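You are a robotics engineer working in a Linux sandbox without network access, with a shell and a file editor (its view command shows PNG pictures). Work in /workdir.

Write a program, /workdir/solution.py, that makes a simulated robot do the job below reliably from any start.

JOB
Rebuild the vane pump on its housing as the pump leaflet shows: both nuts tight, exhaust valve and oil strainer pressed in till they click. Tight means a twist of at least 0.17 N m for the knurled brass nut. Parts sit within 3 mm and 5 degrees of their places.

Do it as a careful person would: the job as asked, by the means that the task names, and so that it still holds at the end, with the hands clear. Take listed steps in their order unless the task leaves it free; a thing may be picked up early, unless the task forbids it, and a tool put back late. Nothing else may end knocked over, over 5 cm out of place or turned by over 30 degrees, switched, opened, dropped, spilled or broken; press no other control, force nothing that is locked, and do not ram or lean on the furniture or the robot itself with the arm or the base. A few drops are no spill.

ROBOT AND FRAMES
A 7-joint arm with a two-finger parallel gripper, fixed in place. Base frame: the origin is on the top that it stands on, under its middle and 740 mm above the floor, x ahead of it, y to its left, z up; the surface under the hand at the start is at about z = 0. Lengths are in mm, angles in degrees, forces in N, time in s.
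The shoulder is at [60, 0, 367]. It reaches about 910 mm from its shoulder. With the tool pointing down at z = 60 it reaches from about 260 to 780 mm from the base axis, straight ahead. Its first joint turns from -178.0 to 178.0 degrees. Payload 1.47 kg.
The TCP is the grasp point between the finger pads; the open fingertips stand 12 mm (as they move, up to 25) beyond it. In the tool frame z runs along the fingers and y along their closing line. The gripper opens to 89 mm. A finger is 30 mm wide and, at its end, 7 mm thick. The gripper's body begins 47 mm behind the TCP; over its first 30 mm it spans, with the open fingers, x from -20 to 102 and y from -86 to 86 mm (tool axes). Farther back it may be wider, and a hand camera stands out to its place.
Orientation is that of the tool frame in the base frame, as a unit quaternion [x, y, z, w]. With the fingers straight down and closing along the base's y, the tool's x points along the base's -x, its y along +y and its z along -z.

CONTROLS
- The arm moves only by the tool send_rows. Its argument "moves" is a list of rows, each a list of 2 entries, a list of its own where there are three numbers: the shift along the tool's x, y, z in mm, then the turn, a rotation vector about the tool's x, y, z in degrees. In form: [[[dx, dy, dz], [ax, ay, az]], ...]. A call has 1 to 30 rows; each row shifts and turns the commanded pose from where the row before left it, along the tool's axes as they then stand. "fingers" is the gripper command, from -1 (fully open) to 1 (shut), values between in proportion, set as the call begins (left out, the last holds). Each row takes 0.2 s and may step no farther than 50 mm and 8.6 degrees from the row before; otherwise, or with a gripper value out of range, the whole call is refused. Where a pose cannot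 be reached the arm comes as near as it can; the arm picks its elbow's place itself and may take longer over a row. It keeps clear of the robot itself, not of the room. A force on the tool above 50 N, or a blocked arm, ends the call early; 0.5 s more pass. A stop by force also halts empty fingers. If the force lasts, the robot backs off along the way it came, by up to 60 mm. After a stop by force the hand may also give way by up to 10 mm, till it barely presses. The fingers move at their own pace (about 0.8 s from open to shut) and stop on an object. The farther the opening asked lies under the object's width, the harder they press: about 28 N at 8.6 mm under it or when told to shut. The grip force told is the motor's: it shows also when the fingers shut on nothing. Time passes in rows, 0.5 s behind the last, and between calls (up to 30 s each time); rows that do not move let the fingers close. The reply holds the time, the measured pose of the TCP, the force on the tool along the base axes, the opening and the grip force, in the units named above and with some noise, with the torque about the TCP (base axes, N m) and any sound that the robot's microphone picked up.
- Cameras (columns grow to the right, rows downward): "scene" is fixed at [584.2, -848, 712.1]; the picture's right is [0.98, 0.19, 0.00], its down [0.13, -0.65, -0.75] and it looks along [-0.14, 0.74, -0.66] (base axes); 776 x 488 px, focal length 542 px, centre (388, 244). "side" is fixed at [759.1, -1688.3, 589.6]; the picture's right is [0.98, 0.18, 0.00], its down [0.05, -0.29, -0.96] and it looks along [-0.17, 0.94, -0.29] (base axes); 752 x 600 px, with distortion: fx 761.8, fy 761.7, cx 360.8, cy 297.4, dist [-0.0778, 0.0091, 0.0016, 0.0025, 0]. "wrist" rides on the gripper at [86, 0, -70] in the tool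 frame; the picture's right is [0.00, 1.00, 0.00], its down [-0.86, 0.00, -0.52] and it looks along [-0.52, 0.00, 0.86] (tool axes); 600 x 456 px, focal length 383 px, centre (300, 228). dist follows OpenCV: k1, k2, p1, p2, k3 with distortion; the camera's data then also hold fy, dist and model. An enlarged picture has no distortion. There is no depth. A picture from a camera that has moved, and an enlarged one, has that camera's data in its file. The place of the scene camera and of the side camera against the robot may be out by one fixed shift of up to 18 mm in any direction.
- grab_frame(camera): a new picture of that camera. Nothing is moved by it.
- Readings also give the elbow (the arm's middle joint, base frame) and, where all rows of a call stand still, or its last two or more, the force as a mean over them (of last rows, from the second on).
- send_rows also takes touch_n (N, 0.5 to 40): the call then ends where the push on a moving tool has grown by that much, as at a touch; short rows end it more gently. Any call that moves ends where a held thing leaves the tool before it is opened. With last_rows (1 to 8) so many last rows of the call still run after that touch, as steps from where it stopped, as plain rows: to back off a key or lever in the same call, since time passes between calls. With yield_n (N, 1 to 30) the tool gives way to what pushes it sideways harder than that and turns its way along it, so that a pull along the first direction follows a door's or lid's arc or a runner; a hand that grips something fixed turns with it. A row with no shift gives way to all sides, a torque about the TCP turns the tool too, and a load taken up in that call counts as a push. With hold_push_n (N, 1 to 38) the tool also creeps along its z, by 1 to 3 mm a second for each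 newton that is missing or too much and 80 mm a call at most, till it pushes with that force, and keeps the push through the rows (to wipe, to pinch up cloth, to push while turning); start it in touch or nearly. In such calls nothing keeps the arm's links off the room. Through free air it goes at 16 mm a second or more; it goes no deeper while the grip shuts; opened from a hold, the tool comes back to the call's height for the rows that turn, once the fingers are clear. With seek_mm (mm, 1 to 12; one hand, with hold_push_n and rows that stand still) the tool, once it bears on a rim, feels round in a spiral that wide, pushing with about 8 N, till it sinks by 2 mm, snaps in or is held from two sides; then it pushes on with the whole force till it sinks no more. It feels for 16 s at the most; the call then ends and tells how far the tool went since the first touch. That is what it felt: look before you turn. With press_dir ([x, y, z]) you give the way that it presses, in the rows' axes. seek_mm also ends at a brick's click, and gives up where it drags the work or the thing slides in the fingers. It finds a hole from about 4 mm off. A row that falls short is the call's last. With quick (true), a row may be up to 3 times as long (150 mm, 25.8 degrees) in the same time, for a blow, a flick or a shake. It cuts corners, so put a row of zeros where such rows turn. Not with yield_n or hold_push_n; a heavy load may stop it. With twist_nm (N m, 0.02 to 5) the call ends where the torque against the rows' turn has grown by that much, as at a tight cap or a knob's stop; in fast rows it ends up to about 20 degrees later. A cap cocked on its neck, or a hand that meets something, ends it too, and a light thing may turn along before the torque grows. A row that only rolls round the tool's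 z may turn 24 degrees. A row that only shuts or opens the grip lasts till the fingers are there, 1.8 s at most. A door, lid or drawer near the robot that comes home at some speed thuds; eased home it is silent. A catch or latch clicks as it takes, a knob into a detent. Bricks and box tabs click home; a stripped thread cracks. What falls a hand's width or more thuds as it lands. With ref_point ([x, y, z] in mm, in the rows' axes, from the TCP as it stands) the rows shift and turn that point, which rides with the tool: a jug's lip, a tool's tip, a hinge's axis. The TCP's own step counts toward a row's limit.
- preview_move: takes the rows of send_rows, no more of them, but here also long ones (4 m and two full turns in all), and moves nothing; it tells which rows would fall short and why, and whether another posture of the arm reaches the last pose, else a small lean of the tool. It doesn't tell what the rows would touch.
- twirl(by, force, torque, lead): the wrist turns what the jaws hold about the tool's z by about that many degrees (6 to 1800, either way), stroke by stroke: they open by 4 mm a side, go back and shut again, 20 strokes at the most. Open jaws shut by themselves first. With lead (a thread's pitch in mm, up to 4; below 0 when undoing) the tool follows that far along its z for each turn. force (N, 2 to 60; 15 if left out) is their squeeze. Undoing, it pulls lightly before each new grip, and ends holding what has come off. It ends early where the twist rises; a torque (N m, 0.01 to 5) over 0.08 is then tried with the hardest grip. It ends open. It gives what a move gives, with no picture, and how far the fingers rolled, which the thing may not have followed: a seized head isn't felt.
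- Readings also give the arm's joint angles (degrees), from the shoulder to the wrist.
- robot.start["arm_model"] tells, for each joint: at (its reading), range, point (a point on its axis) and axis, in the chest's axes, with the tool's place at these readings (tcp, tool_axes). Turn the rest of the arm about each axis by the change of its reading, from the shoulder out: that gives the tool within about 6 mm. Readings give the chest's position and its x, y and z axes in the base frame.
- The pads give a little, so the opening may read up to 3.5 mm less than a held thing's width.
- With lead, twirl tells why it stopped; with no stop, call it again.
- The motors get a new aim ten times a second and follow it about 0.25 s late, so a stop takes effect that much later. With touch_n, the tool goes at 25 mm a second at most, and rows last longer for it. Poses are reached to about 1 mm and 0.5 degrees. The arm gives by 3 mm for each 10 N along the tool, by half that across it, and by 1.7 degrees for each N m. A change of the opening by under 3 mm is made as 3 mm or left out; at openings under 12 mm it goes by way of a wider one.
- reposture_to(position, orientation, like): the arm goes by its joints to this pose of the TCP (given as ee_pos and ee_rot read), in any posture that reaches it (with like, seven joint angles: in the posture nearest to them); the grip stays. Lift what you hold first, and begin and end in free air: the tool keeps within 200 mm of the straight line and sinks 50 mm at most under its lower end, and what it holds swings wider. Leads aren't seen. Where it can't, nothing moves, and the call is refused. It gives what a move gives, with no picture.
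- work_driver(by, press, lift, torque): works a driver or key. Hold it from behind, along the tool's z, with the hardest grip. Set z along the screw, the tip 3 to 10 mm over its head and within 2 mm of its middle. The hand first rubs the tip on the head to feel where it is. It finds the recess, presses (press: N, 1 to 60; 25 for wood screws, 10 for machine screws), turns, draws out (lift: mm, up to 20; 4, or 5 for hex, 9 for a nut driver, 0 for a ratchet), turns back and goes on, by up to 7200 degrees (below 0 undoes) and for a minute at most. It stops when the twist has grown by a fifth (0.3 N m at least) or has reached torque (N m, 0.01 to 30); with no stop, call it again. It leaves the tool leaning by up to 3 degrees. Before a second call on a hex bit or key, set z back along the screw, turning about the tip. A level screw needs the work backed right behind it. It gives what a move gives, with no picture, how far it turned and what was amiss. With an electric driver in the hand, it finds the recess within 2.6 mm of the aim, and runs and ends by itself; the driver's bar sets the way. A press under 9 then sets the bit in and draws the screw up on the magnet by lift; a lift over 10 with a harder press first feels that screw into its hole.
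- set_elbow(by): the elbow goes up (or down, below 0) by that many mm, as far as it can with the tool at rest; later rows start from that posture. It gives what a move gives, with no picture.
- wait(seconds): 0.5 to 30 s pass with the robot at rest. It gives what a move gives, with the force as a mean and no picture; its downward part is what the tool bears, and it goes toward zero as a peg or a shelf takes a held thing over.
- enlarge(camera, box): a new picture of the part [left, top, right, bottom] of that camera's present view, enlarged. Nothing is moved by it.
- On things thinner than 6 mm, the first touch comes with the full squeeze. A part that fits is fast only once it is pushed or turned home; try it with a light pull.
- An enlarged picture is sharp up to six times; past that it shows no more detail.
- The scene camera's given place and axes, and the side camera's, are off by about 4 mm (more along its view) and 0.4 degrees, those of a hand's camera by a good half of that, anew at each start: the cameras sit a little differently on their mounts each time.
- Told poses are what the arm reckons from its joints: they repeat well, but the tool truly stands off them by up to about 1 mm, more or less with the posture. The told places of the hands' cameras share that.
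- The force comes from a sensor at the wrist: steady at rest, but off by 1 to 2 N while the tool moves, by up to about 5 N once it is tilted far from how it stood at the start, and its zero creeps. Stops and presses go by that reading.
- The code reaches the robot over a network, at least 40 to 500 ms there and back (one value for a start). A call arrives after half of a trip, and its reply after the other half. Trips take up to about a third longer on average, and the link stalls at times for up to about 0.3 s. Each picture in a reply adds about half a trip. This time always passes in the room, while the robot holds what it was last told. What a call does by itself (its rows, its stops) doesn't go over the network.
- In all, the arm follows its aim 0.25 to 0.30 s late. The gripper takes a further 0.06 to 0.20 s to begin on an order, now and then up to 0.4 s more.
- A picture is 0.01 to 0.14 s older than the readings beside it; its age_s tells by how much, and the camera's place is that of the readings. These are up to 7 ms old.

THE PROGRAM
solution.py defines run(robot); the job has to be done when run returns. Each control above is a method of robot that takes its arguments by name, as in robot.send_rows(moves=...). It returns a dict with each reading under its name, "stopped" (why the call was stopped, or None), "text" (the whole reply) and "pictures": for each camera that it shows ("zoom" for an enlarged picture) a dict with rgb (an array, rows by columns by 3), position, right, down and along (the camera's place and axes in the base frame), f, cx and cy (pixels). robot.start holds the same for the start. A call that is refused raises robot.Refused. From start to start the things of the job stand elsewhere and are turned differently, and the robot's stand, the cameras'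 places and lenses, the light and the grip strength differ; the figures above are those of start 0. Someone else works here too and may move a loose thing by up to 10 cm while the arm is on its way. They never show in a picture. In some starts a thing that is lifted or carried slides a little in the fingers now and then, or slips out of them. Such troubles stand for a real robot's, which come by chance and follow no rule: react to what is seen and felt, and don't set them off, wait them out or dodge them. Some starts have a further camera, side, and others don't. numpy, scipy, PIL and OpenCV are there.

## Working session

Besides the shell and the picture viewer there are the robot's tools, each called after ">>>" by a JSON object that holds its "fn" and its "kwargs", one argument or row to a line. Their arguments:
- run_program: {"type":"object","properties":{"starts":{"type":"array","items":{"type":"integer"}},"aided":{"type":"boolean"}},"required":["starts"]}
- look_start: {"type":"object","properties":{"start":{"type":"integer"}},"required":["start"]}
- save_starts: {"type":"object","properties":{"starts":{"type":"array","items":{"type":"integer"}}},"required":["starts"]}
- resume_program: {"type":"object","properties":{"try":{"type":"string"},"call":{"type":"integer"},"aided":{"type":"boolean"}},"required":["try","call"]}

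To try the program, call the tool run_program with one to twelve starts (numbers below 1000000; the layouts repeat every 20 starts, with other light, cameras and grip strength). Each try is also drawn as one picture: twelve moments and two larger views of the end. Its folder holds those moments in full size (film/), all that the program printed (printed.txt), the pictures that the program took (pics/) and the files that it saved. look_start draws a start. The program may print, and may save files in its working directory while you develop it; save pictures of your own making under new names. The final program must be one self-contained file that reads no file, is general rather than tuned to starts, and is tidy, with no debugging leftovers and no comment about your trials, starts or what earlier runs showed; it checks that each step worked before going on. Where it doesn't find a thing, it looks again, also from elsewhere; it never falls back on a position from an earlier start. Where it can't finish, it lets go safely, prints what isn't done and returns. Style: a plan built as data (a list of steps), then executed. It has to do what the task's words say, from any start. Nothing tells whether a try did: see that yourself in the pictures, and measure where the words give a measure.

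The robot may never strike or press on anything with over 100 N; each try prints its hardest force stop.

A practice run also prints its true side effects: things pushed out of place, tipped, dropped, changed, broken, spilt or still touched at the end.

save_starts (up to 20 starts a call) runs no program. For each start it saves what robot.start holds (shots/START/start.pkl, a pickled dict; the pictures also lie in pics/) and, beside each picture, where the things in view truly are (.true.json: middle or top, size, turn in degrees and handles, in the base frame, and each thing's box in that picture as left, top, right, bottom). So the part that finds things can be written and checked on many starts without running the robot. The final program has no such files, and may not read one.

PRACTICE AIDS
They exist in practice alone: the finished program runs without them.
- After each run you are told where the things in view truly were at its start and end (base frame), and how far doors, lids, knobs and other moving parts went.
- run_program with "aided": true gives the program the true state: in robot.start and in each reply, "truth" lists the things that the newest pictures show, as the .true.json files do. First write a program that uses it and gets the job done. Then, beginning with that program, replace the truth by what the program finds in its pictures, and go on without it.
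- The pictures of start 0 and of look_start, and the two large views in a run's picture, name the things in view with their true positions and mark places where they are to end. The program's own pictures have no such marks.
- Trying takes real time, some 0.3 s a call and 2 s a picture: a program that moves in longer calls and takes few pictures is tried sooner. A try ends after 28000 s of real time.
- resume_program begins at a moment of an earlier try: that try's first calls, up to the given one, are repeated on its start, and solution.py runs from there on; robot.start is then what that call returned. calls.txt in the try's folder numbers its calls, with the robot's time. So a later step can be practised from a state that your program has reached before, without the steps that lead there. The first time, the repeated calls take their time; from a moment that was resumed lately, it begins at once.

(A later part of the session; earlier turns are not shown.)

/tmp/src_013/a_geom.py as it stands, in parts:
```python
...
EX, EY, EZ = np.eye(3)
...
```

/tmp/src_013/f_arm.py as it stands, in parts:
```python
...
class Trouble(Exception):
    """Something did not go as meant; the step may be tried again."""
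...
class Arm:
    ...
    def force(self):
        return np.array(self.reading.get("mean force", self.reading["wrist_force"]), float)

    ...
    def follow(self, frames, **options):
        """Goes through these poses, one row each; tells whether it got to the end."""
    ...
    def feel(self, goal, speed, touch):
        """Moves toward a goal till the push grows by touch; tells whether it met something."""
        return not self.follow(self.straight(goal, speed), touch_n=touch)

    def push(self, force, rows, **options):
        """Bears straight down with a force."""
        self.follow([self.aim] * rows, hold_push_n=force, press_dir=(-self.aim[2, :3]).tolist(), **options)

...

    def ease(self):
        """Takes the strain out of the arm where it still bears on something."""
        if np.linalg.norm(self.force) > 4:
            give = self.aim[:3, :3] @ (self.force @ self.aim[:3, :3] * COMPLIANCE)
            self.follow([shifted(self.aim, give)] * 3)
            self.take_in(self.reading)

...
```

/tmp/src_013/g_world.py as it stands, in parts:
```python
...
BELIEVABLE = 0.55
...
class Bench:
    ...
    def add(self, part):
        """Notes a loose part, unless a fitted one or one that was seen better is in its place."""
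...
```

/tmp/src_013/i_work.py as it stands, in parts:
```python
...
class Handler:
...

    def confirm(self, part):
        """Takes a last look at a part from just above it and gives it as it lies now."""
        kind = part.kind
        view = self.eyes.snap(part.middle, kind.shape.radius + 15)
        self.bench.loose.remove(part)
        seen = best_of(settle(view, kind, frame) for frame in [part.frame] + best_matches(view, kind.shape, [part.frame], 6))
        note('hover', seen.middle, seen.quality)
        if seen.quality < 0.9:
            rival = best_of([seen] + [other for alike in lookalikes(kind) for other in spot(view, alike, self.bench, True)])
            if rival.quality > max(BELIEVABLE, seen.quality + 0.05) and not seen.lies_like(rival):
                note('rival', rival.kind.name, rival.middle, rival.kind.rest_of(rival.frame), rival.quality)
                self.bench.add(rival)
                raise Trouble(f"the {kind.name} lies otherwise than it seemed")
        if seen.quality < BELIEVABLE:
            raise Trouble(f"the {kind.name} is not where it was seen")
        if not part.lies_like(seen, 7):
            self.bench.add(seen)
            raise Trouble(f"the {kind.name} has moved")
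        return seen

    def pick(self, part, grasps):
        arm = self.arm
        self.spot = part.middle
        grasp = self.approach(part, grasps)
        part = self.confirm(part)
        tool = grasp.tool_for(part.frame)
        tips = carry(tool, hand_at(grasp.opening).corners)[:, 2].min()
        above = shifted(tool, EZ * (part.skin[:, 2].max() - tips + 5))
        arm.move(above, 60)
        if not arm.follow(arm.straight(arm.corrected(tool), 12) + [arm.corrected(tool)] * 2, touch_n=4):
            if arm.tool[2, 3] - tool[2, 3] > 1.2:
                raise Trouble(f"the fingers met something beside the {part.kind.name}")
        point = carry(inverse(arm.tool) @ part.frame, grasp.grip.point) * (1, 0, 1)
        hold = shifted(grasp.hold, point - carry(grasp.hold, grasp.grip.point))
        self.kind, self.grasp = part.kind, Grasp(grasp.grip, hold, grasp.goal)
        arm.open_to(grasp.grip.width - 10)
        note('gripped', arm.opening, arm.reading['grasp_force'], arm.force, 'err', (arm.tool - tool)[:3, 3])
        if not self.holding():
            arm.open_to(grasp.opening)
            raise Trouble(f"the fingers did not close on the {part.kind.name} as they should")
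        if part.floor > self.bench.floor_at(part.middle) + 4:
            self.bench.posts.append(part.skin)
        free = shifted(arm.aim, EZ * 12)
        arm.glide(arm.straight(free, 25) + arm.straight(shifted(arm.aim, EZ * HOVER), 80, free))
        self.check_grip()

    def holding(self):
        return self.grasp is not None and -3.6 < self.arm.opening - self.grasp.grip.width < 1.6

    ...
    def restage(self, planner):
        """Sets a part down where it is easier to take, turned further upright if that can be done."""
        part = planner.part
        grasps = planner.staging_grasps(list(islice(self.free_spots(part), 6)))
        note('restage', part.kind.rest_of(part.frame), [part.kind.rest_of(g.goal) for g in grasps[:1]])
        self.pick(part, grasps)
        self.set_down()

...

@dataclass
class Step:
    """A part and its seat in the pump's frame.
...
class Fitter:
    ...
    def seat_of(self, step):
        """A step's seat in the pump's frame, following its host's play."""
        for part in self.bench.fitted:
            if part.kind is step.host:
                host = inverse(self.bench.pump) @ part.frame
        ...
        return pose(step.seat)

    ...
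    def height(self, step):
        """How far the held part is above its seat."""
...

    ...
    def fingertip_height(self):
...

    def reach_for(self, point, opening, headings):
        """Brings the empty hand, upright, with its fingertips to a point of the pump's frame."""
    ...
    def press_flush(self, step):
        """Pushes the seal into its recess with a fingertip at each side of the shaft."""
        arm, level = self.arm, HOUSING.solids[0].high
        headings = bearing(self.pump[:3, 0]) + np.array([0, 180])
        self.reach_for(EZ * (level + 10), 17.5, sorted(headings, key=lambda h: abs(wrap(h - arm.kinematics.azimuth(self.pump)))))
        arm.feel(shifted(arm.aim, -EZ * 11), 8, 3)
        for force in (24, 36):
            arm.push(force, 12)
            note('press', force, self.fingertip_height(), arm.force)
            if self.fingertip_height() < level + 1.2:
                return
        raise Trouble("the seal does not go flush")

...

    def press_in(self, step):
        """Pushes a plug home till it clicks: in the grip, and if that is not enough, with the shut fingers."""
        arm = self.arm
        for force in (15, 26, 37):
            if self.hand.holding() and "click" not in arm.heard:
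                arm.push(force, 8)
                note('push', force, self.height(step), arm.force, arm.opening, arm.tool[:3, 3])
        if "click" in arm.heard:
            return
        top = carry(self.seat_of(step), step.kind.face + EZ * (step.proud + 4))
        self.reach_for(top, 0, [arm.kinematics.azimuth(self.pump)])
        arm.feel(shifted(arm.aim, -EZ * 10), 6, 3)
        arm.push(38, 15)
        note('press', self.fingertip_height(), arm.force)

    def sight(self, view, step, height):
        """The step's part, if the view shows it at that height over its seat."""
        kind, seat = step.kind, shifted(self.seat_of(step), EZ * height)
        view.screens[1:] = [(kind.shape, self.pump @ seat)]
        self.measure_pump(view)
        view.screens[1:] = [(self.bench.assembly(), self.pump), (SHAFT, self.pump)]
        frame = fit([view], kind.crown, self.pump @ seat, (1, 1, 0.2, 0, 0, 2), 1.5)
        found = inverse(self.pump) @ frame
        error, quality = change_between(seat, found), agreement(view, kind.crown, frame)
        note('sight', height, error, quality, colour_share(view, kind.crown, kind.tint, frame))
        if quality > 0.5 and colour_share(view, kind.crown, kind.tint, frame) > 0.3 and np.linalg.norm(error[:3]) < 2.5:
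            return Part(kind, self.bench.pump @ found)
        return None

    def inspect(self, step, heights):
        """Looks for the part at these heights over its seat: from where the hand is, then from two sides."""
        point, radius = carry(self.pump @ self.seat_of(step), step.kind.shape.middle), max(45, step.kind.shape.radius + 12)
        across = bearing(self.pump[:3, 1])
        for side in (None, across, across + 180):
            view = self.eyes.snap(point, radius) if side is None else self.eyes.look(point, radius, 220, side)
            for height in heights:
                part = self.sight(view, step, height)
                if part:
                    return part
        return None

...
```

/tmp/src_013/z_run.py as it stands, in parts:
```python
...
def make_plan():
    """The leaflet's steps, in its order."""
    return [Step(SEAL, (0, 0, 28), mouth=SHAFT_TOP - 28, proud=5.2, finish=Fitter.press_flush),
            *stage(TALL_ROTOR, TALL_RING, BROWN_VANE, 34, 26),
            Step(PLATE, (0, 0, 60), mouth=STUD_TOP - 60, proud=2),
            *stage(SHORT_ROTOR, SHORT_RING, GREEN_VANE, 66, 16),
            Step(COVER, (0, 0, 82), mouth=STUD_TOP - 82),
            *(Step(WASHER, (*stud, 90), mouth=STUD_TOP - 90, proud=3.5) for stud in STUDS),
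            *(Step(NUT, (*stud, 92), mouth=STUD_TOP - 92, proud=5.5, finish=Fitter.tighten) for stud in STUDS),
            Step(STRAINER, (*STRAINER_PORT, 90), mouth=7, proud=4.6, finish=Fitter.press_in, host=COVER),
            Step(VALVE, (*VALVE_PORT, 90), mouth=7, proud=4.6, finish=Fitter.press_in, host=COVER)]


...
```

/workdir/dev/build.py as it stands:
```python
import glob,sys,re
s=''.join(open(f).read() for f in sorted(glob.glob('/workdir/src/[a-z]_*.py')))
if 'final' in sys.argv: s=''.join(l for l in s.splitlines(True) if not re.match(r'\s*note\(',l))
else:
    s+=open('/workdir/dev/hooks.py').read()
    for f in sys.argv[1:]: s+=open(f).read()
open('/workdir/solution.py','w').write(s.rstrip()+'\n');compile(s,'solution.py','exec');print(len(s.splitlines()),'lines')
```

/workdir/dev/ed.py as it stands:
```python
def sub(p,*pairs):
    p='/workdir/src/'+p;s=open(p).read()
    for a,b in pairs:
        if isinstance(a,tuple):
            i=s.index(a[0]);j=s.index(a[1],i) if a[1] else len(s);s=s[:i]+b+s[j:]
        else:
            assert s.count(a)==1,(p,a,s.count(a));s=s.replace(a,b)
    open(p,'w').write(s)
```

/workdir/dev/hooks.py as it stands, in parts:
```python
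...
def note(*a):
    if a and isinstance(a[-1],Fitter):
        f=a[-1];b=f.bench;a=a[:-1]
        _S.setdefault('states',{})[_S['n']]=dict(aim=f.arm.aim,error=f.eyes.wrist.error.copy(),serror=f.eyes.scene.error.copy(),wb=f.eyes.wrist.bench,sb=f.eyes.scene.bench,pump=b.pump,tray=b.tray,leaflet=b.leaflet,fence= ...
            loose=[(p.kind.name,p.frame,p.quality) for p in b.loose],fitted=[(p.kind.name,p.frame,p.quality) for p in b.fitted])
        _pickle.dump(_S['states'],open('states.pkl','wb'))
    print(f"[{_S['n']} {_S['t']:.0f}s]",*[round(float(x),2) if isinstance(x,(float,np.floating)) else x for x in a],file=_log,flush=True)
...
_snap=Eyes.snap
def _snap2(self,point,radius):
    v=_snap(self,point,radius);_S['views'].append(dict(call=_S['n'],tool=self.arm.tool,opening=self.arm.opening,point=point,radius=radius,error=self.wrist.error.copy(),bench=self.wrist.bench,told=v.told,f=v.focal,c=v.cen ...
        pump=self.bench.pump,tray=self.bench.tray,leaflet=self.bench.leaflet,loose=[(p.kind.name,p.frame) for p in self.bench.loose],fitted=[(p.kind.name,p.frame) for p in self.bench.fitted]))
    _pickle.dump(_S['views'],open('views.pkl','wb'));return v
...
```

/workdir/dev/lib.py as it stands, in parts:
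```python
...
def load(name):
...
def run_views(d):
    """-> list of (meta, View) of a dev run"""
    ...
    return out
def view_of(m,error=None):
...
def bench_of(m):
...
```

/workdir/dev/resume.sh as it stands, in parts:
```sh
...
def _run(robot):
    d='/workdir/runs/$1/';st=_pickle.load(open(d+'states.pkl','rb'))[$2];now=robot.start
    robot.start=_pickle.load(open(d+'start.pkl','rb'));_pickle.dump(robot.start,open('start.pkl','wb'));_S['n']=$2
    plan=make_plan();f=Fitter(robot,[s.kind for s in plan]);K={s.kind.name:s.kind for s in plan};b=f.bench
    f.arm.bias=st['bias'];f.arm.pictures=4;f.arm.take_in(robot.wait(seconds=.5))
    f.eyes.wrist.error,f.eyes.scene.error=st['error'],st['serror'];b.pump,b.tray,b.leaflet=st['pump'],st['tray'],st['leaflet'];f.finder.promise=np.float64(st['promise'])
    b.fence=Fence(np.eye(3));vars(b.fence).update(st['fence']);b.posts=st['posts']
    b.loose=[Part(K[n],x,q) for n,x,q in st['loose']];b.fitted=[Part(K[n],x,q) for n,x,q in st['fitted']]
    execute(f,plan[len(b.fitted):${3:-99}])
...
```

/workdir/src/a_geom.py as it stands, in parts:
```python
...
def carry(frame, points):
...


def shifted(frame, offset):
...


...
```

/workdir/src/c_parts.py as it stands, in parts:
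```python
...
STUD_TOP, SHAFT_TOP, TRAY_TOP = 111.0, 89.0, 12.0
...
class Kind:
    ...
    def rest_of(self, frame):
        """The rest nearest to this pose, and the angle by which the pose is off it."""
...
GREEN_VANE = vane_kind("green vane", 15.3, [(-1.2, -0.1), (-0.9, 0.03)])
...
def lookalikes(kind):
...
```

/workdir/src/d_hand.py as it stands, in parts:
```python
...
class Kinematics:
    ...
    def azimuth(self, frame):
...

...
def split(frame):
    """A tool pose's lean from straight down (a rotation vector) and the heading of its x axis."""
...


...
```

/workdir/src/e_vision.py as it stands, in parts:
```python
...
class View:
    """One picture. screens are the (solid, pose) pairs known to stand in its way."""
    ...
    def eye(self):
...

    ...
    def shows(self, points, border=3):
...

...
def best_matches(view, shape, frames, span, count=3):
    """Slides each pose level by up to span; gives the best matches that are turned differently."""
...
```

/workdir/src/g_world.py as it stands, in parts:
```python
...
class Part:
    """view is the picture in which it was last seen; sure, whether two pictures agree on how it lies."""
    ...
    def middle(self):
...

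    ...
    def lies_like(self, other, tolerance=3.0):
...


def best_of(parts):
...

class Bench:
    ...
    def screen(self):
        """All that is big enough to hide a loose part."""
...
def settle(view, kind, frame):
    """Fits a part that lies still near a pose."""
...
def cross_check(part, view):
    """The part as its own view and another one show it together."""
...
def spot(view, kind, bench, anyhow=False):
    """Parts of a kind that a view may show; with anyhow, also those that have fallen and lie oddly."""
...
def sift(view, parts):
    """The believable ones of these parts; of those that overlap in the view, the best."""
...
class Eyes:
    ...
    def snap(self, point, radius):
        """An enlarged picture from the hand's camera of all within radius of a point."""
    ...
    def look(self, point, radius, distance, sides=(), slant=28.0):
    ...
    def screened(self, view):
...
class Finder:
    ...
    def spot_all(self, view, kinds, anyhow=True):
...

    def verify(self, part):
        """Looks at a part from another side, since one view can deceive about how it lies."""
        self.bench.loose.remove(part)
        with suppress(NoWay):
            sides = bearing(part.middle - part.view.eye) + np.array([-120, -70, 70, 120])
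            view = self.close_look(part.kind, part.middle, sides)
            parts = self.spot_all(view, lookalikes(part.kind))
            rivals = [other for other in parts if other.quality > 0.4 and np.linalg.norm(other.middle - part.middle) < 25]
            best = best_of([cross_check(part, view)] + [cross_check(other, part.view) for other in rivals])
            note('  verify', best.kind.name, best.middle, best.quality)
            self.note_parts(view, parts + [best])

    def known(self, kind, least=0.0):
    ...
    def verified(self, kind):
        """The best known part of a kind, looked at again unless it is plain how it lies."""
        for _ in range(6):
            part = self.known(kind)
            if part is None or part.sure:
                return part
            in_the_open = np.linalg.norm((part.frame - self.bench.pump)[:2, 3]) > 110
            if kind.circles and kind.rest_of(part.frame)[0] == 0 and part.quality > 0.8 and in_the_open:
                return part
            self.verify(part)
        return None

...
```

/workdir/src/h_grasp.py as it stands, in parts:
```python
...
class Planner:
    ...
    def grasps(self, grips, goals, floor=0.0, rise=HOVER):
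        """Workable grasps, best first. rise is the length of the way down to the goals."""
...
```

```bash
cd /workdir && cat > /tmp/e.py <<'E'
exec(open('/workdir/dev/ed.py').read())
sub('f_arm.py',(("    def push(","    def ease("),'''    def bear(self, force, till=lambda: False):
        """Pushes straight down in small steps up to a force, easing any pull to the side."""
        start = self.tool
        for _ in range(14):
            if self.force[2] > force - 2.5 or till():
                return
            aside = (0.5 * (start - self.tool)[:3, 3] + 0.12 * self.force) * (1, 1, 0)
            arrived = self.follow([shifted(self.aim, aside - EZ * min(2.5, 0.22 * (force - self.force[2])))] * 4)
            note('    bear', (self.tool - start)[:3, 3], (self.aim - start)[:3, 3], self.force, self.opening)
            if not arrived:
                return

    def seek(self, width, force):
        """Feels round in a spiral, pushing down, and follows the held part as far as it sinks."""
        self.follow([self.aim] * 3, hold_push_n=force, press_dir=(-self.aim[2, :3]).tolist(), seek_mm=width)

'''),
('''        if np.linalg.norm(self.force) > 4:
            give''','''        if np.linalg.norm(self.force) > 6:
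            give'''))
sub('i_work.py',
(("    def confirm(","    def pick("),'''    def confirm(self, part):
        """Takes a last look at a part from just above it and gives it as it lies now."""
        kind = part.kind
        view = self.eyes.screened(self.eyes.snap(part.middle, kind.shape.radius + 15))
        self.bench.loose.remove(part)
        if part.sure and view.shows(part.skin).mean() < 0.6:
            return part
        seen = best_of(settle(view, kind, frame) for frame in [part.frame] + best_matches(view, kind.shape, [part.frame], 6))
        note('hover', seen.middle, seen.middle - part.middle, seen.quality)
        if seen.quality < 0.9:
            rivals = [other for other in self.finder.spot_all(view, lookalikes(kind))
                      if not part.sure or abs(other.middle[2] - part.middle[2]) < 1]
            rival = best_of([seen] + rivals)
            if rival.quality > max(BELIEVABLE, seen.quality + 0.05) and not seen.lies_like(rival):
                note('rival', rival.kind.name, rival.middle, rival.kind.rest_of(rival.frame), rival.quality)
                self.bench.add(rival)
                raise Trouble(f"the {kind.name} lies otherwise than it seemed")
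        if seen.quality < BELIEVABLE - 0.1 * part.sure:
            raise Trouble(f"the {kind.name} is not where it was seen")
        if not part.lies_like(seen, 7):
            self.bench.add(seen)
            raise Trouble(f"the {kind.name} has moved")
        return seen

'''),
('''        note('restage', part.kind.rest_of(part.frame), [part.kind.rest_of(g.goal) for g in grasps[:1]])
        self.pick(part, grasps)
''','''        note('restage', part.kind.rest_of(part.frame)[0], [part.kind.rest_of(g.goal)[0] for g in grasps[:1]])
        try:
            self.pick(part, grasps)
        except NoWay:
            self.bench.loose.remove(part)
            raise
'''),
('''        for force in (24, 36):
            arm.push(force, 12)
''','''        for force in (26, FIRMEST):
            arm.bear(force)
'''),
(("    def press_in(","    def sight("),'''    def press_in(self, step):
        """Pushes a plug home till it clicks: in the grip, and if that is not enough, with the shut fingers."""
        arm = self.arm
        if self.hand.holding():
            arm.bear(FIRMEST, lambda: "click" in arm.heard or self.height(step) < -2)
            note('push', self.height(step), arm.force, arm.opening)
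        if "click" not in arm.heard:
            top = carry(self.seat_of(step), step.kind.face + EZ * (step.proud + 4))
            self.reach_for(top, 0, [arm.kinematics.azimuth(self.pump)])
            arm.feel(shifted(arm.aim, -EZ * 10), 6, 3)
            arm.bear(FIRMEST, lambda: "click" in arm.heard)
            note('press', self.fingertip_height(), arm.force)
        if "click" not in arm.heard:
            raise Trouble(f"the {step.kind.name} does not click")

'''),
("self.eyes.look(point, radius, 220, side)","self.eyes.look(point, radius, 220, [side])"),
("@dataclass\nclass Step:","FIRMEST = 44.0\n\n\n@dataclass\nclass Step:"))
sub('z_run.py',("(*stud, 92), mouth=STUD_TOP - 92","(*stud, 91.6), mouth=STUD_TOP - 91.6"))
E
python3 /tmp/e.py
python3 - <<'E'
import re
p='/workdir/dev/hooks.py';s=open(p).read()
s=s.replace("loose=[(p.kind.name,p.frame,p.quality) for p in b.loose],fitted=[(p.kind.name,p.frame,p.quality)","loose=[(p.kind.name,p.frame,p.quality,getattr(p.view,'call',None),p.sure) for p in b.loose],fitted=[(p.kind.name,p.frame,p.quality)")
s=s.replace("v=_snap(self,point,radius);","v=_snap(self,point,radius);v.call=_S['n'];")
open(p,'w').write(s)
p='/workdir/dev/resume.sh';s=open(p).read()
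s=s.replace("    b.loose=[Part(K[n],x,q) for n,x,q in st['loose']];","""    import glob,json
    fs=dict(zip([m['call'] for m in _pickle.load(open(d+'views.pkl','rb'))],sorted(glob.glob(d+'pics/*_zoom.png'),key=lambda f:int(f.split('/')[-1].split('_')[0]))))
    def vw(c):
        p=json.load(open(fs[c][:-4]+'.json'));p['rgb']=cv2.imread(fs[c])[:,:,::-1].copy();return View(p,f.eyes.wrist)
    b.loose=[Part(K[n],x,q,vw(c),su) for n,x,q,c,su in st['loose']];""")
open(p,'w').write(s)
E
python3 dev/build.py
cat > /tmp/a.py <<'E'
exec(open('/workdir/dev/lib.py').read())
for r,pairs in ((21,[(238,243),(252,273),(273,282),(426,429)]),(25,[(260,269),(269,272),(272,275)]),(37,[(284,288),(288,293),(300,306),(270,326)])):
    vs={m['call']:m for m in run_views(f'/workdir/runs/013_start{r}')}
    for a,c in pairs:
        t=time.time();b=bench_of(vs[a]);V=[view_of(vs[k]) for k in (a,c)]
        for v in V: v.screens.append((b.screen(),np.eye(4)))
        A=sift(V[0],list(spot(V[0],GREEN_VANE,b,True)));B=list(spot(V[1],GREEN_VANE,b,True))
        for part in A:
            riv=[o for o in B if o.quality>.4 and np.linalg.norm(o.middle-part.middle)<25]
            cs=sorted([cross_check(part,V[1])]+[cross_check(o,V[0]) for o in riv],key=lambda p:-p.rank)
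            print(r,a,c,part.middle.round(),round(part.quality,2),'->',*[(p.middle.round(1).tolist(),round(float(p.quality),2)) for p in cs[:3]],round(time.time()-t,1))
E
python3 /tmp/a.py
```

```text
2200 lines
21 238 243 [ 414. -135.   16.] 0.9 -> ([413.4, -134.5, 15.6], 0.82) ([413.2, -135.2, 15.6], 0.69) ([412.4, -131.2, 10.0], 0.6) 2.0
21 252 273 [ 414. -135.   16.] 0.92 -> ([414.1, -134.9, 15.6], 0.92) ([414.1, -134.9, 15.6], 0.92) ([409.9, -134.1, 7.6], 0.76) 1.6
21 273 282 [ 414. -135.   16.] 0.92 -> ([414.1, -135.0, 15.6], 0.87) ([414.1, -135.0, 15.6], 0.85) ([410.3, -133.4, 7.7], 0.62) 1.7
21 426 429 [ 414. -135.   16.] 1.0 -> ([413.9, -134.9, 15.6], 0.93) ([413.9, -134.9, 15.6], 0.93) ([413.2, -140.7, 10.0], 0.32) 1.3
25 260 269 [411.  -9.  18.] 0.67 -> ([414.5, -8.9, 15.6], 0.64) ([413.6, -6.8, 18.0], 0.58) ([411.8, -7.4, 18.0], 0.58) 0.8
25 269 272 [415.  -9.  16.] 0.7 -> ([414.7, -9.1, 15.7], 0.7) ([414.7, -9.1, 15.7], 0.7) ([409.8, -12.8, 10.5], 0.4) 0.8
25 272 275 [414.  -9.  16.] 0.69 -> ([414.7, -9.2, 15.7], 0.8) ([414.7, -9.2, 15.7], 0.78) ([414.4, -7.8, 18.0], 0.37) 1.1
37 284 288 [ 238. -499.    3.] 0.83 -> ([237.1, -499.3, 2.5], 0.75) ([237.0, -498.5, 2.5], 0.73) ([237.7, -496.9, 10.0], 0.23) 0.8
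37 288 293 [ 236. -499.    3.] 0.68 -> ([236.9, -498.6, 2.5], 0.61) ([236.9, -498.6, 2.5], 0.6) ([236.9, -499.1, 7.6], 0.37) 1.0
37 300 306 [ 284. -454.   16.] 0.86 -> ([284.0, -453.6, 15.6], 0.07) 1.4
37 300 306 [ 236. -496.    3.] 0.67 -> ([236.6, -498.4, 2.5], 0.66) ([233.8, -496.5, 2.5], 0.52) ([235.0, -493.9, 10.0], 0.3) 1.6
37 270 326 [ 284. -454.   18.] 0.94 -> ([284.0, -454.1, 18.0], 0.93) ([284.0, -454.1, 18.0], 0.93) ([284.2, -453.8, 15.6], 0.93) 1.7
```

```bash
cd /workdir && cat > /tmp/e.py <<'E'
exec(open('/workdir/dev/ed.py').read())
sub('g_world.py',
('''    def verify(self, part):
        """Looks at a part from another side, since one view can deceive about how it lies."""''','''    def verify(self, part, lead):
        """Looks at a part from another side. The best reading of both views is sure if it has that lead on all others."""'''),
('''            best = best_of([cross_check(part, view)] + [cross_check(other, part.view) for other in rivals])
            note('  verify', best.kind.name, best.middle, best.quality)
''','''            readings = [cross_check(part, view)] + [cross_check(other, part.view) for other in rivals]
            best = best_of(readings)
            best.sure = all(other.lies_like(best) or other.quality <= best.quality - lead for other in readings)
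            note('  verify', best.kind.name, best.middle, best.quality, best.sure)
'''),
("        for _ in range(6):\n            part = self.known(kind)\n","        for lead in (0.1, 0.1, 0.07, 0.04, 0.02, 0, 0):\n            part = self.known(kind)\n"),
("            self.verify(part)\n","            self.verify(part, lead)\n"))
E
python3 /tmp/e.py; python3 dev/build.py
```

```text
2202 lines
```

>>> {"fn": "run_program", "kwargs": {
  "starts": [21,24,25,29,34,36,37,39],
  "aided": true
}}

```text
start 21: the program ran to its end; ended at 1684 s after 750 calls; force stops 1, the hardest at 50 N; side effects: none; picture: runs/014_start21/film.png
truly, at the start (base frame, mm): orange shaft seal middle [496.0, -218.0, 23.0], turned -49.0 degrees; tall slotted rotor middle [219.0, 7.0, 13.0], turned -55.0 degrees; tall stator ring middle [259.0, -169.0, 13.0], turned -60.0 degrees; tall brown vane middle [531.0, -168.0, 25.0], turned 41.0 degrees; tall brown vane middle [557.0, -199.0, 25.0], turned 41.0 degrees; short slotted rotor middle [156.0, 216.0, 8.0], turned 20.0 degrees; short stator ring middle [365.0, 153.0, 8.0], turned -69.0 degrees; short green vane middle [414.0, -135.0, 16.0], turned -130.0 degrees; short green vane middle [487.0, -322.0, 8.0], turned -111.0 degrees; flat middle plate middle [727.0, -216.0, 15.0], turned -62.0 degrees; black end cover middle [628.0, -90.0, 11.0], turned -48.0 degrees; small steel washer middle [542.0, -271.0, 21.0], turned -49.0 degrees; small steel washer middle [581.0, -316.0, 21.0], turned -49.0 degrees; knurled brass nut middle [508.0, -23.0, 8.0], turned 0.0 degrees; knurled brass nut middle [484.0, 88.0, 8.0], turned -176.0 degrees; red exhaust valve middle [444.0, -434.0, 9.0], turned -152.0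 degrees
truly, at the end (base frame, mm): orange shaft seal middle [432.0, -78.0, 31.0], turned -33.0 degrees; tall slotted rotor middle [431.0, -78.0, 47.0], turned -44.0 degrees; tall stator ring middle [435.0, -75.0, 47.0], turned -45.0 degrees; tall brown vane middle [417.0, -64.0, 47.0], turned -44.0 degrees; tall brown vane middle [446.0, -92.0, 47.0], turned 137.0 degrees; short slotted rotor middle [432.0, -78.0, 74.0], turned -46.0 degrees; short stator ring middle [435.0, -75.0, 74.0], turned -45.0 degrees; short green vane middle [446.0, -93.0, 74.0], turned -46.0 degrees; short green vane middle [418.0, -64.0, 74.0], turned -45.0 degrees; flat middle plate middle [434.0, -75.0, 63.0], turned -45.0 degrees; black end cover middle [434.0, -75.0, 93.0], turned -45.0 degrees; small steel washer middle [457.0, -123.0, 91.0], turned -36.0 degrees; small steel washer middle [386.0, -52.0, 91.0], turned -38.0 degrees; knurled brass nut middle [386.0, -52.0, 99.0], turned -57.0 degrees; knurled brass nut middle [457.0, -123.0, 99.0], turned 174.0 degrees; red exhaust valve middle [444.0, -434.0, 9.0], turned -152.0 degrees
CRASH Missing('no oil strainer is to be seen')

start 24: the program ran to its end; ended at 734 s after 351 calls; force stops 0; side effects: none; picture: runs/014_start24/film.png
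truly, at the start (base frame, mm): orange shaft seal middle [484.0, -302.0, 23.0], turned -53.0 degrees; tall slotted rotor middle [182.0, 154.0, 13.0], turned -146.0 degrees; tall stator ring middle [283.0, 276.0, 13.0], turned 138.0 degrees; tall brown vane middle [521.0, -255.0, 25.0], turned 37.0 degrees; tall brown vane middle [545.0, -287.0, 25.0], turned 37.0 degrees; short slotted rotor middle [252.0, -118.0, 8.0], turned 149.0 degrees; short stator ring middle [267.0, 43.0, 8.0], turned 51.0 degrees; short green vane middle [705.0, -134.0, 8.0], turned 45.0 degrees; short green vane middle [347.0, -141.0, 16.0], turned 106.0 degrees; flat middle plate middle [687.0, -268.0, 15.0], turned -52.0 degrees; black end cover middle [574.0, -129.0, 11.0], turned -53.0 degrees; small steel washer middle [526.0, -358.0, 21.0], turned -53.0 degrees; small steel washer middle [562.0, -406.0, 21.0], turned -53.0 degrees; knurled brass nut middle [159.0, -109.0, 8.0], turned 63.0 degrees; knurled brass nut middle [502.0, -61.0, 8.0], turned 153.0 degrees; red exhaust valve middle [774.0, -123.0, 8.0], turned -45.0 degrees
truly, at the end (base frame, mm): orange shaft seal middle [396.0, -114.0, 31.0], turned -38.0 degrees; tall slotted rotor middle [396.0, -113.0, 47.0], turned 135.0 degrees; tall stator ring middle [398.0, -110.0, 47.0], turned -45.0 degrees; tall brown vane middle [381.0, -99.0, 47.0], turned -45.0 degrees; tall brown vane middle [411.0, -127.0, 47.0], turned -45.0 degrees; short slotted rotor middle [396.0, -114.0, 74.0], turned 135.0 degrees; short stator ring middle [398.0, -110.0, 74.0], turned -44.0 degrees; short green vane middle [382.0, -99.0, 74.0], turned -45.0 degrees; short green vane middle [410.0, -127.0, 74.0], turned -45.0 degrees; flat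 middle plate middle [399.0, -111.0, 63.0], turned -45.0 degrees; black end cover middle [398.0, -110.0, 93.0], turned -45.0 degrees; small steel washer middle [529.0, -356.0, 21.0], turned -69.0 degrees; small steel washer middle [351.0, -88.0, 91.0], turned -26.0 degrees; knurled brass nut middle [159.0, -109.0, 8.0], turned 63.0 degrees; knurled brass nut middle [502.0, -61.0, 8.0], turned 153.0 degrees; red exhaust valve middle [774.0, -123.0, 8.0], turned -45.0 degrees
CRASH NoWay('the hand cannot get at the washer')

start 25: the program ran to its end; ended at 1886 s after 787 calls; force stops 1, the hardest at 50 N; side effects: none; picture: runs/014_start25/film.png
truly, at the start (base frame, mm): orange shaft seal middle [489.0, -218.0, 23.0], turned -48.0 degrees; tall slotted rotor middle [223.0, 220.0, 13.0], turned -134.0 degrees; tall stator ring middle [223.0, -2.0, 13.0], turned -157.0 degrees; tall brown vane middle [522.0, -168.0, 25.0], turned 42.0 degrees; tall brown vane middle [549.0, -198.0, 25.0], turned 42.0 degrees; short slotted rotor middle [299.0, -144.0, 8.0], turned -116.0 degrees; short stator ring middle [385.0, 70.0, 8.0], turned 38.0 degrees; short green vane middle [509.0, 25.0, 8.0], turned -69.0 degrees; short green vane middle [414.0, -9.0, 16.0], turned 114.0 degrees; flat middle plate middle [735.0, -220.0, 15.0], turned -45.0 degrees; black end cover middle [627.0, -127.0, 11.0], turned -49.0 degrees; small steel washer middle [537.0, -270.0, 21.0], turned -48.0 degrees; small steel washer middle [577.0, -314.0, 21.0], turned -48.0 degrees; knurled brass nut middle [440.0, -296.0, 8.0], turned -53.0 degrees; knurled brass nut middle [521.0, -33.0, 8.0], turned -62.0 degrees; red exhaust valve middle [845.0, -71.0, 8.0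], turned -179.0 degrees
truly, at the end (base frame, mm): orange shaft seal middle [432.0, -78.0, 31.0], turned -33.0 degrees; tall slotted rotor middle [432.0, -78.0, 47.0], turned 135.0 degrees; tall stator ring middle [434.0, -75.0, 47.0], turned -45.0 degrees; tall brown vane middle [418.0, -64.0, 47.0], turned -46.0 degrees; tall brown vane middle [447.0, -92.0, 47.0], turned 135.0 degrees; short slotted rotor middle [432.0, -78.0, 74.0], turned -45.0 degrees; short stator ring middle [435.0, -75.0, 74.0], turned -45.0 degrees; short green vane middle [417.0, -64.0, 74.0], turned -45.0 degrees; flat middle plate middle [435.0, -75.0, 63.0], turned -45.0 degrees; black end cover middle [434.0, -76.0, 93.0], turned -45.0 degrees; small steel washer middle [386.0, -52.0, 91.0], turned -37.0 degrees; small steel washer middle [457.0, -123.0, 91.0], turned -39.0 degrees; knurled brass nut middle [457.0, -123.0, 99.0], turned -34.0 degrees; knurled brass nut middle [386.0, -52.0, 99.0], turned -118.0 degrees; red exhaust valve middle [845.0, -71.0, 8.0], turned -179.0 degrees; white oil strainer middle [463.0, -76.0, 99.0], turned 2.0 degrees
CRASH Missing('no oil strainer is to be seen')

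start 29: the program ran to its end; ended at 1942 s after 822 calls; force stops 1, the hardest at 50 N; side effects: none; picture: runs/014_start29/film.png
truly, at the start (base frame, mm): orange shaft seal middle [518.0, -245.0, 23.0], turned -43.0 degrees; tall slotted rotor middle [277.0, 128.0, 13.0], turned -137.0 degrees; tall stator ring middle [226.0, -38.0, 13.0], turned -36.0 degrees; tall brown vane middle [547.0, -193.0, 25.0], turned 47.0 degrees; tall brown vane middle [576.0, -220.0, 25.0], turned 47.0 degrees; short slotted rotor middle [370.0, 242.0, 8.0], turned 95.0 degrees; short stator ring middle [449.0, 59.0, 8.0], turned 0.0 degrees; short green vane middle [497.0, -40.0, 8.0], turned -48.0 degrees; short green vane middle [763.0, -129.0, 8.0], turned 177.0 degrees; flat middle plate middle [731.0, -226.0, 15.0], turned -56.0 degrees; black end cover middle [621.0, -82.0, 11.0], turned -38.0 degrees; small steel washer middle [570.0, -293.0, 21.0], turned -43.0 degrees; small steel washer middle [614.0, -334.0, 21.0], turned -43.0 degrees; knurled brass nut middle [303.0, -132.0, 8.0], turned -23.0 degrees; knurled brass nut middle [567.0, 24.0, 8.0], turned 126.0 degrees; red exhaust valve middle [388.0, -295.0, 8.0], turned -26.0 degrees
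truly, at the end (base frame, mm): orange shaft seal middle [432.0, -78.0, 31.0], turned -29.0 degrees; tall slotted rotor middle [431.0, -78.0, 47.0], turned 135.0 degrees; tall stator ring middle [434.0, -75.0, 47.0], turned -45.0 degrees; tall brown vane middle [446.0, -92.0, 47.0], turned -45.0 degrees; tall brown vane middle [418.0, -65.0, 47.0], turned -44.0 degrees; short slotted rotor middle [431.0, -78.0, 74.0], turned -45.0 degrees; short stator ring middle [434.0, -75.0, 74.0], turned -45.0 degrees; short green vane middle [417.0, -64.0, 74.0], turned -46.0 degrees; short green vane middle [446.0, -93.0, 74.0], turned 135.0 degrees; flat middle plate middle [435.0, -75.0, 63.0], turned -45.0 degrees; black end cover middle [434.0, -75.0, 93.0], turned -45.0 degrees; small steel washer middle [457.0, -123.0, 91.0], turned -39.0 degrees; small steel washer middle [386.0, -53.0, 91.0], turned -37.0 degrees; knurled brass nut middle [457.0, -123.0, 99.0], turned -19.0 degrees; knurled brass nut middle [386.0, -52.0, 99.0], turned -154.0 degrees; red exhaust valve middle [388.0, -295.0, 8.0], turned -26.0 degrees
CRASH Missing('no oil strainer is to be seen')

start 34: the program ran to its end; ended at 1841 s after 740 calls; force stops 0; side effects: none; picture: runs/014_start34/film.png
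truly, at the start (base frame, mm): orange shaft seal middle [519.0, -208.0, 23.0], turned -49.0 degrees; tall slotted rotor middle [213.0, 82.0, 13.0], turned 5.0 degrees; tall stator ring middle [233.0, -73.0, 13.0], turned 63.0 degrees; tall brown vane middle [553.0, -159.0, 25.0], turned 41.0 degrees; tall brown vane middle [579.0, -189.0, 25.0], turned 41.0 degrees; short slotted rotor middle [358.0, 290.0, 8.0], turned 132.0 degrees; short stator ring middle [352.0, 113.0, 8.0], turned -36.0 degrees; short green vane middle [494.0, -317.0, 8.0], turned 118.0 degrees; short green vane middle [426.0, -258.0, 8.0], turned 115.0 degrees; flat middle plate middle [780.0, -223.0, 15.0], turned -52.0 degrees; black end cover middle [648.0, -111.0, 11.0], turned -38.0 degrees; small steel washer middle [564.0, -261.0, 21.0], turned -49.0 degrees; small steel washer middle [604.0, -306.0, 21.0], turned -49.0 degrees; knurled brass nut middle [511.0, 34.0, 8.0], turned -120.0 degrees; knurled brass nut middle [343.0, 2.0, 8.0], turned -58.0 degrees; red exhaust valve middle [741.0, -439.0, 9.0], turned 91.0 degrees
truly, at the end (base frame, mm): orange shaft seal middle [431.0, -78.0, 31.0], turned -34.0 degrees; tall slotted rotor middle [431.0, -77.0, 47.0], turned -46.0 degrees; tall stator ring middle [434.0, -75.0, 47.0], turned -44.0 degrees; tall brown vane middle [417.0, -63.0, 47.0], turned -46.0 degrees; tall brown vane middle [446.0, -92.0, 47.0], turned 136.0 degrees; short slotted rotor middle [431.0, -78.0, 74.0], turned -46.0 degrees; short stator ring middle [434.0, -75.0, 74.0], turned -45.0 degrees; short green vane middle [417.0, -64.0, 74.0], turned 136.0 degrees; short green vane middle [445.0, -92.0, 74.0], turned -45.0 degrees; flat middle plate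 middle [434.0, -75.0, 63.0], turned -44.0 degrees; black end cover middle [435.0, -75.0, 93.0], turned -45.0 degrees; small steel washer middle [457.0, -123.0, 91.0], turned -40.0 degrees; small steel washer middle [387.0, -52.0, 91.0], turned -39.0 degrees; knurled brass nut middle [386.0, -52.0, 99.0], turned -148.0 degrees; knurled brass nut middle [457.0, -123.0, 99.0], turned 5.0 degrees; red exhaust valve middle [741.0, -439.0, 9.0], turned 91.0 degrees
CRASH Missing('no oil strainer is to be seen')

start 36: the program ran to its end; ended at 233 s after 102 calls; force stops 0; side effects: none; picture: runs/014_start36/film.png
truly, at the start (base frame, mm): orange shaft seal middle [509.0, -233.0, 23.0], turned -44.0 degrees; tall slotted rotor middle [169.0, 107.0, 13.0], turned -124.0 degrees; tall stator ring middle [240.0, 7.0, 13.0], turned 141.0 degrees; tall brown vane middle [539.0, -181.0, 25.0], turned 46.0 degrees; tall brown vane middle [568.0, -209.0, 25.0], turned 46.0 degrees; short slotted rotor middle [346.0, 335.0, 8.0], turned 12.0 degrees; short stator ring middle [319.0, 122.0, 8.0], turned 128.0 degrees; short green vane middle [551.0, -43.0, 8.0], turned -47.0 degrees; short green vane middle [493.0, -327.0, 8.0], turned -75.0 degrees; flat middle plate middle [772.0, -225.0, 15.0], turned -49.0 degrees; black end cover middle [634.0, -115.0, 11.0], turned -37.0 degrees; small steel washer middle [560.0, -282.0, 21.0], turned -44.0 degrees; small steel washer middle [603.0, -323.0, 21.0], turned -44.0 degrees; knurled brass nut middle [350.0, 7.0, 8.0], turned 137.0 degrees; knurled brass nut middle [563.0, 6.0, 8.0], turned -147.0 degrees; red exhaust valve middle [304.0, -170.0, 9.0], turned -148.0 degrees
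truly, at the end (base frame, mm): orange shaft seal middle [509.0, -233.0, 23.0], turned -45.0 degrees; tall slotted rotor middle [169.0, 107.0, 13.0], turned -124.0 degrees; tall stator ring middle [240.0, 7.0, 13.0], turned 141.0 degrees; tall brown vane middle [539.0, -181.0, 25.0], turned 46.0 degrees; tall brown vane middle [568.0, -209.0, 25.0], turned 46.0 degrees; short slotted rotor middle [346.0, 335.0, 8.0], turned 12.0 degrees; short stator ring middle [319.0, 122.0, 8.0], turned 128.0 degrees; short green vane middle [551.0, -43.0, 8.0], turned -47.0 degrees; short green vane middle [493.0, -327.0, 8.0], turned -75.0 degrees; flat middle plate middle [772.0, -225.0, 15.0], turned -49.0 degrees; black end cover middle [634.0, -115.0, 11.0], turned -37.0 degrees; small steel washer middle [560.0, -282.0, 21.0], turned -44.0 degrees; small steel washer middle [603.0, -323.0, 21.0], turned -44.0 degrees; knurled brass nut middle [350.0, 7.0, 8.0], turned 137.0 degrees; knurled brass nut middle [563.0, 6.0, 8.0], turned -147.0 degrees; red exhaust valve middle [304.0, -170.0, 9.0], turned -148.0 degrees
CRASH NoWay('the hand cannot get at the shaft seal')

start 37: the program ran to its end; ended at 1954 s after 750 calls; force stops 0; side effects: vp strainer is still touched; picture: runs/014_start37/film.png
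truly, at the start (base frame, mm): orange shaft seal middle [188.0, -555.0, 23.0], turned -90.0 degrees; tall slotted rotor middle [115.0, -402.0, 13.0], turned 39.0 degrees; tall stator ring middle [243.0, -266.0, 13.0], turned 4.0 degrees; tall brown vane middle [246.0, -540.0, 25.0], turned 0.0 degrees; tall brown vane middle [246.0, -580.0, 25.0], turned 0.0 degrees; short slotted rotor middle [375.0, -210.0, 8.0], turned 14.0 degrees; short stator ring middle [270.0, -134.0, 8.0], turned -107.0 degrees; short green vane middle [284.0, -453.0, 16.0], turned 60.0 degrees; short green vane middle [237.0, -498.0, 3.0], turned 10.0 degrees; flat middle plate middle [373.0, -723.0, 15.0], turned -85.0 degrees; black end cover middle [348.0, -581.0, 11.0], turned -89.0 degrees; small steel washer middle [188.0, -625.0, 21.0], turned -90.0 degrees; small steel washer middle [187.0, -685.0, 21.0], turned -90.0 degrees; knurled brass nut middle [112.0, -504.0, 8.0], turned -101.0 degrees; knurled brass nut middle [400.0, -375.0, 8.0], turned -115.0 degrees; red exhaust valve middle [392.0, -472.0, 9.0], turned -103.0 degrees
truly, at the end (base frame, mm): orange shaft seal middle [250.0, -411.0, 31.0], turned -75.0 degrees; tall slotted rotor middle [250.0, -409.0, 47.0], turned 90.0 degrees; tall stator ring middle [254.0, -410.0, 47.0], turned -90.0 degrees; tall brown vane middle [250.0, -430.0, 47.0], turned -90.0 degrees; tall brown vane middle [250.0, -389.0, 47.0], turned -90.0 degrees; short slotted rotor middle [250.0, -410.0, 74.0], turned -90.0 degrees; short stator ring middle [254.0, -410.0, 74.0], turned -90.0 degrees; short green vane middle [250.0, -389.0, 74.0], turned 90.0 degrees; short green vane middle [250.0, -430.0, 74.0], turned -90.0 degrees;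 flat middle plate middle [254.0, -410.0, 63.0], turned -90.0 degrees; black end cover middle [254.0, -410.0, 93.0], turned -90.0 degrees; small steel washer middle [236.0, -460.0, 91.0], turned -98.0 degrees; small steel washer middle [236.0, -360.0, 91.0], turned -86.0 degrees; knurled brass nut middle [236.0, -460.0, 99.0], turned -98.0 degrees; knurled brass nut middle [236.0, -360.0, 99.0], turned -128.0 degrees; red exhaust valve middle [392.0, -472.0, 9.0], turned -103.0 degrees
CRASH Trouble('the oil strainer does not click')

start 39: the program ran to its end; ended at 1453 s after 685 calls; force stops 1, the hardest at 67 N; side effects: vp strainer is still touched; picture: runs/014_start39/film.png
truly, at the start (base frame, mm): orange shaft seal middle [185.0, -415.0, 23.0], turned -90.0 degrees; tall slotted rotor middle [104.0, -253.0, 13.0], turned 170.0 degrees; tall stator ring middle [202.0, -18.0, 13.0], turned 93.0 degrees; tall brown vane middle [242.0, -400.0, 25.0], turned 0.0 degrees; tall brown vane middle [243.0, -440.0, 25.0], turned 0.0 degrees; short slotted rotor middle [341.0, 91.0, 8.0], turned 110.0 degrees; short stator ring middle [361.0, -74.0, 8.0], turned 34.0 degrees; short green vane middle [287.0, -170.0, 8.0], turned -26.0 degrees; short green vane middle [147.0, -313.0, 8.0], turned -42.0 degrees; flat middle plate middle [375.0, -608.0, 15.0], turned -83.0 degrees; black end cover middle [351.0, -417.0, 11.0], turned -76.0 degrees; small steel washer middle [185.0, -485.0, 21.0], turned -90.0 degrees; small steel washer middle [185.0, -545.0, 21.0], turned -90.0 degrees; knurled brass nut middle [386.0, -304.0, 8.0], turned -177.0 degrees; knurled brass nut middle [171.0, -204.0, 8.0], turned -50.0 degrees; red exhaust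 valve middle [488.0, -488.0, 9.0], turned 73.0 degrees
truly, at the end (base frame, mm): orange shaft seal middle [250.0, -260.0, 31.0], turned -75.0 degrees; tall slotted rotor middle [250.0, -260.0, 47.0], turned 90.0 degrees; tall stator ring middle [254.0, -261.0, 47.0], turned -90.0 degrees; tall brown vane middle [250.0, -282.0, 47.0], turned -90.0 degrees; tall brown vane middle [250.0, -240.0, 47.0], turned -90.0 degrees; short slotted rotor middle [250.0, -260.0, 74.0], turned 90.0 degrees; short stator ring middle [254.0, -260.0, 74.0], turned -90.0 degrees; short green vane middle [250.0, -239.0, 74.0], turned -90.0 degrees; flat middle plate middle [254.0, -261.0, 63.0], turned -90.0 degrees; black end cover middle [254.0, -260.0, 93.0], turned -90.0 degrees; small steel washer middle [237.0, -310.0, 91.0], turned -84.0 degrees; small steel washer middle [236.0, -210.0, 91.0], turned -70.0 degrees; knurled brass nut middle [236.0, -210.0, 99.0], turned 161.0 degrees; knurled brass nut middle [236.0, -310.0, 99.0], turned -138.0 degrees; red exhaust valve middle [488.0, -488.0, 9.0], turned 73.0 degrees; white oil strainer middle [274.0, -281.0, 99.0], turned -90.0 degrees
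CRASH Trouble('the oil strainer does not click')
```

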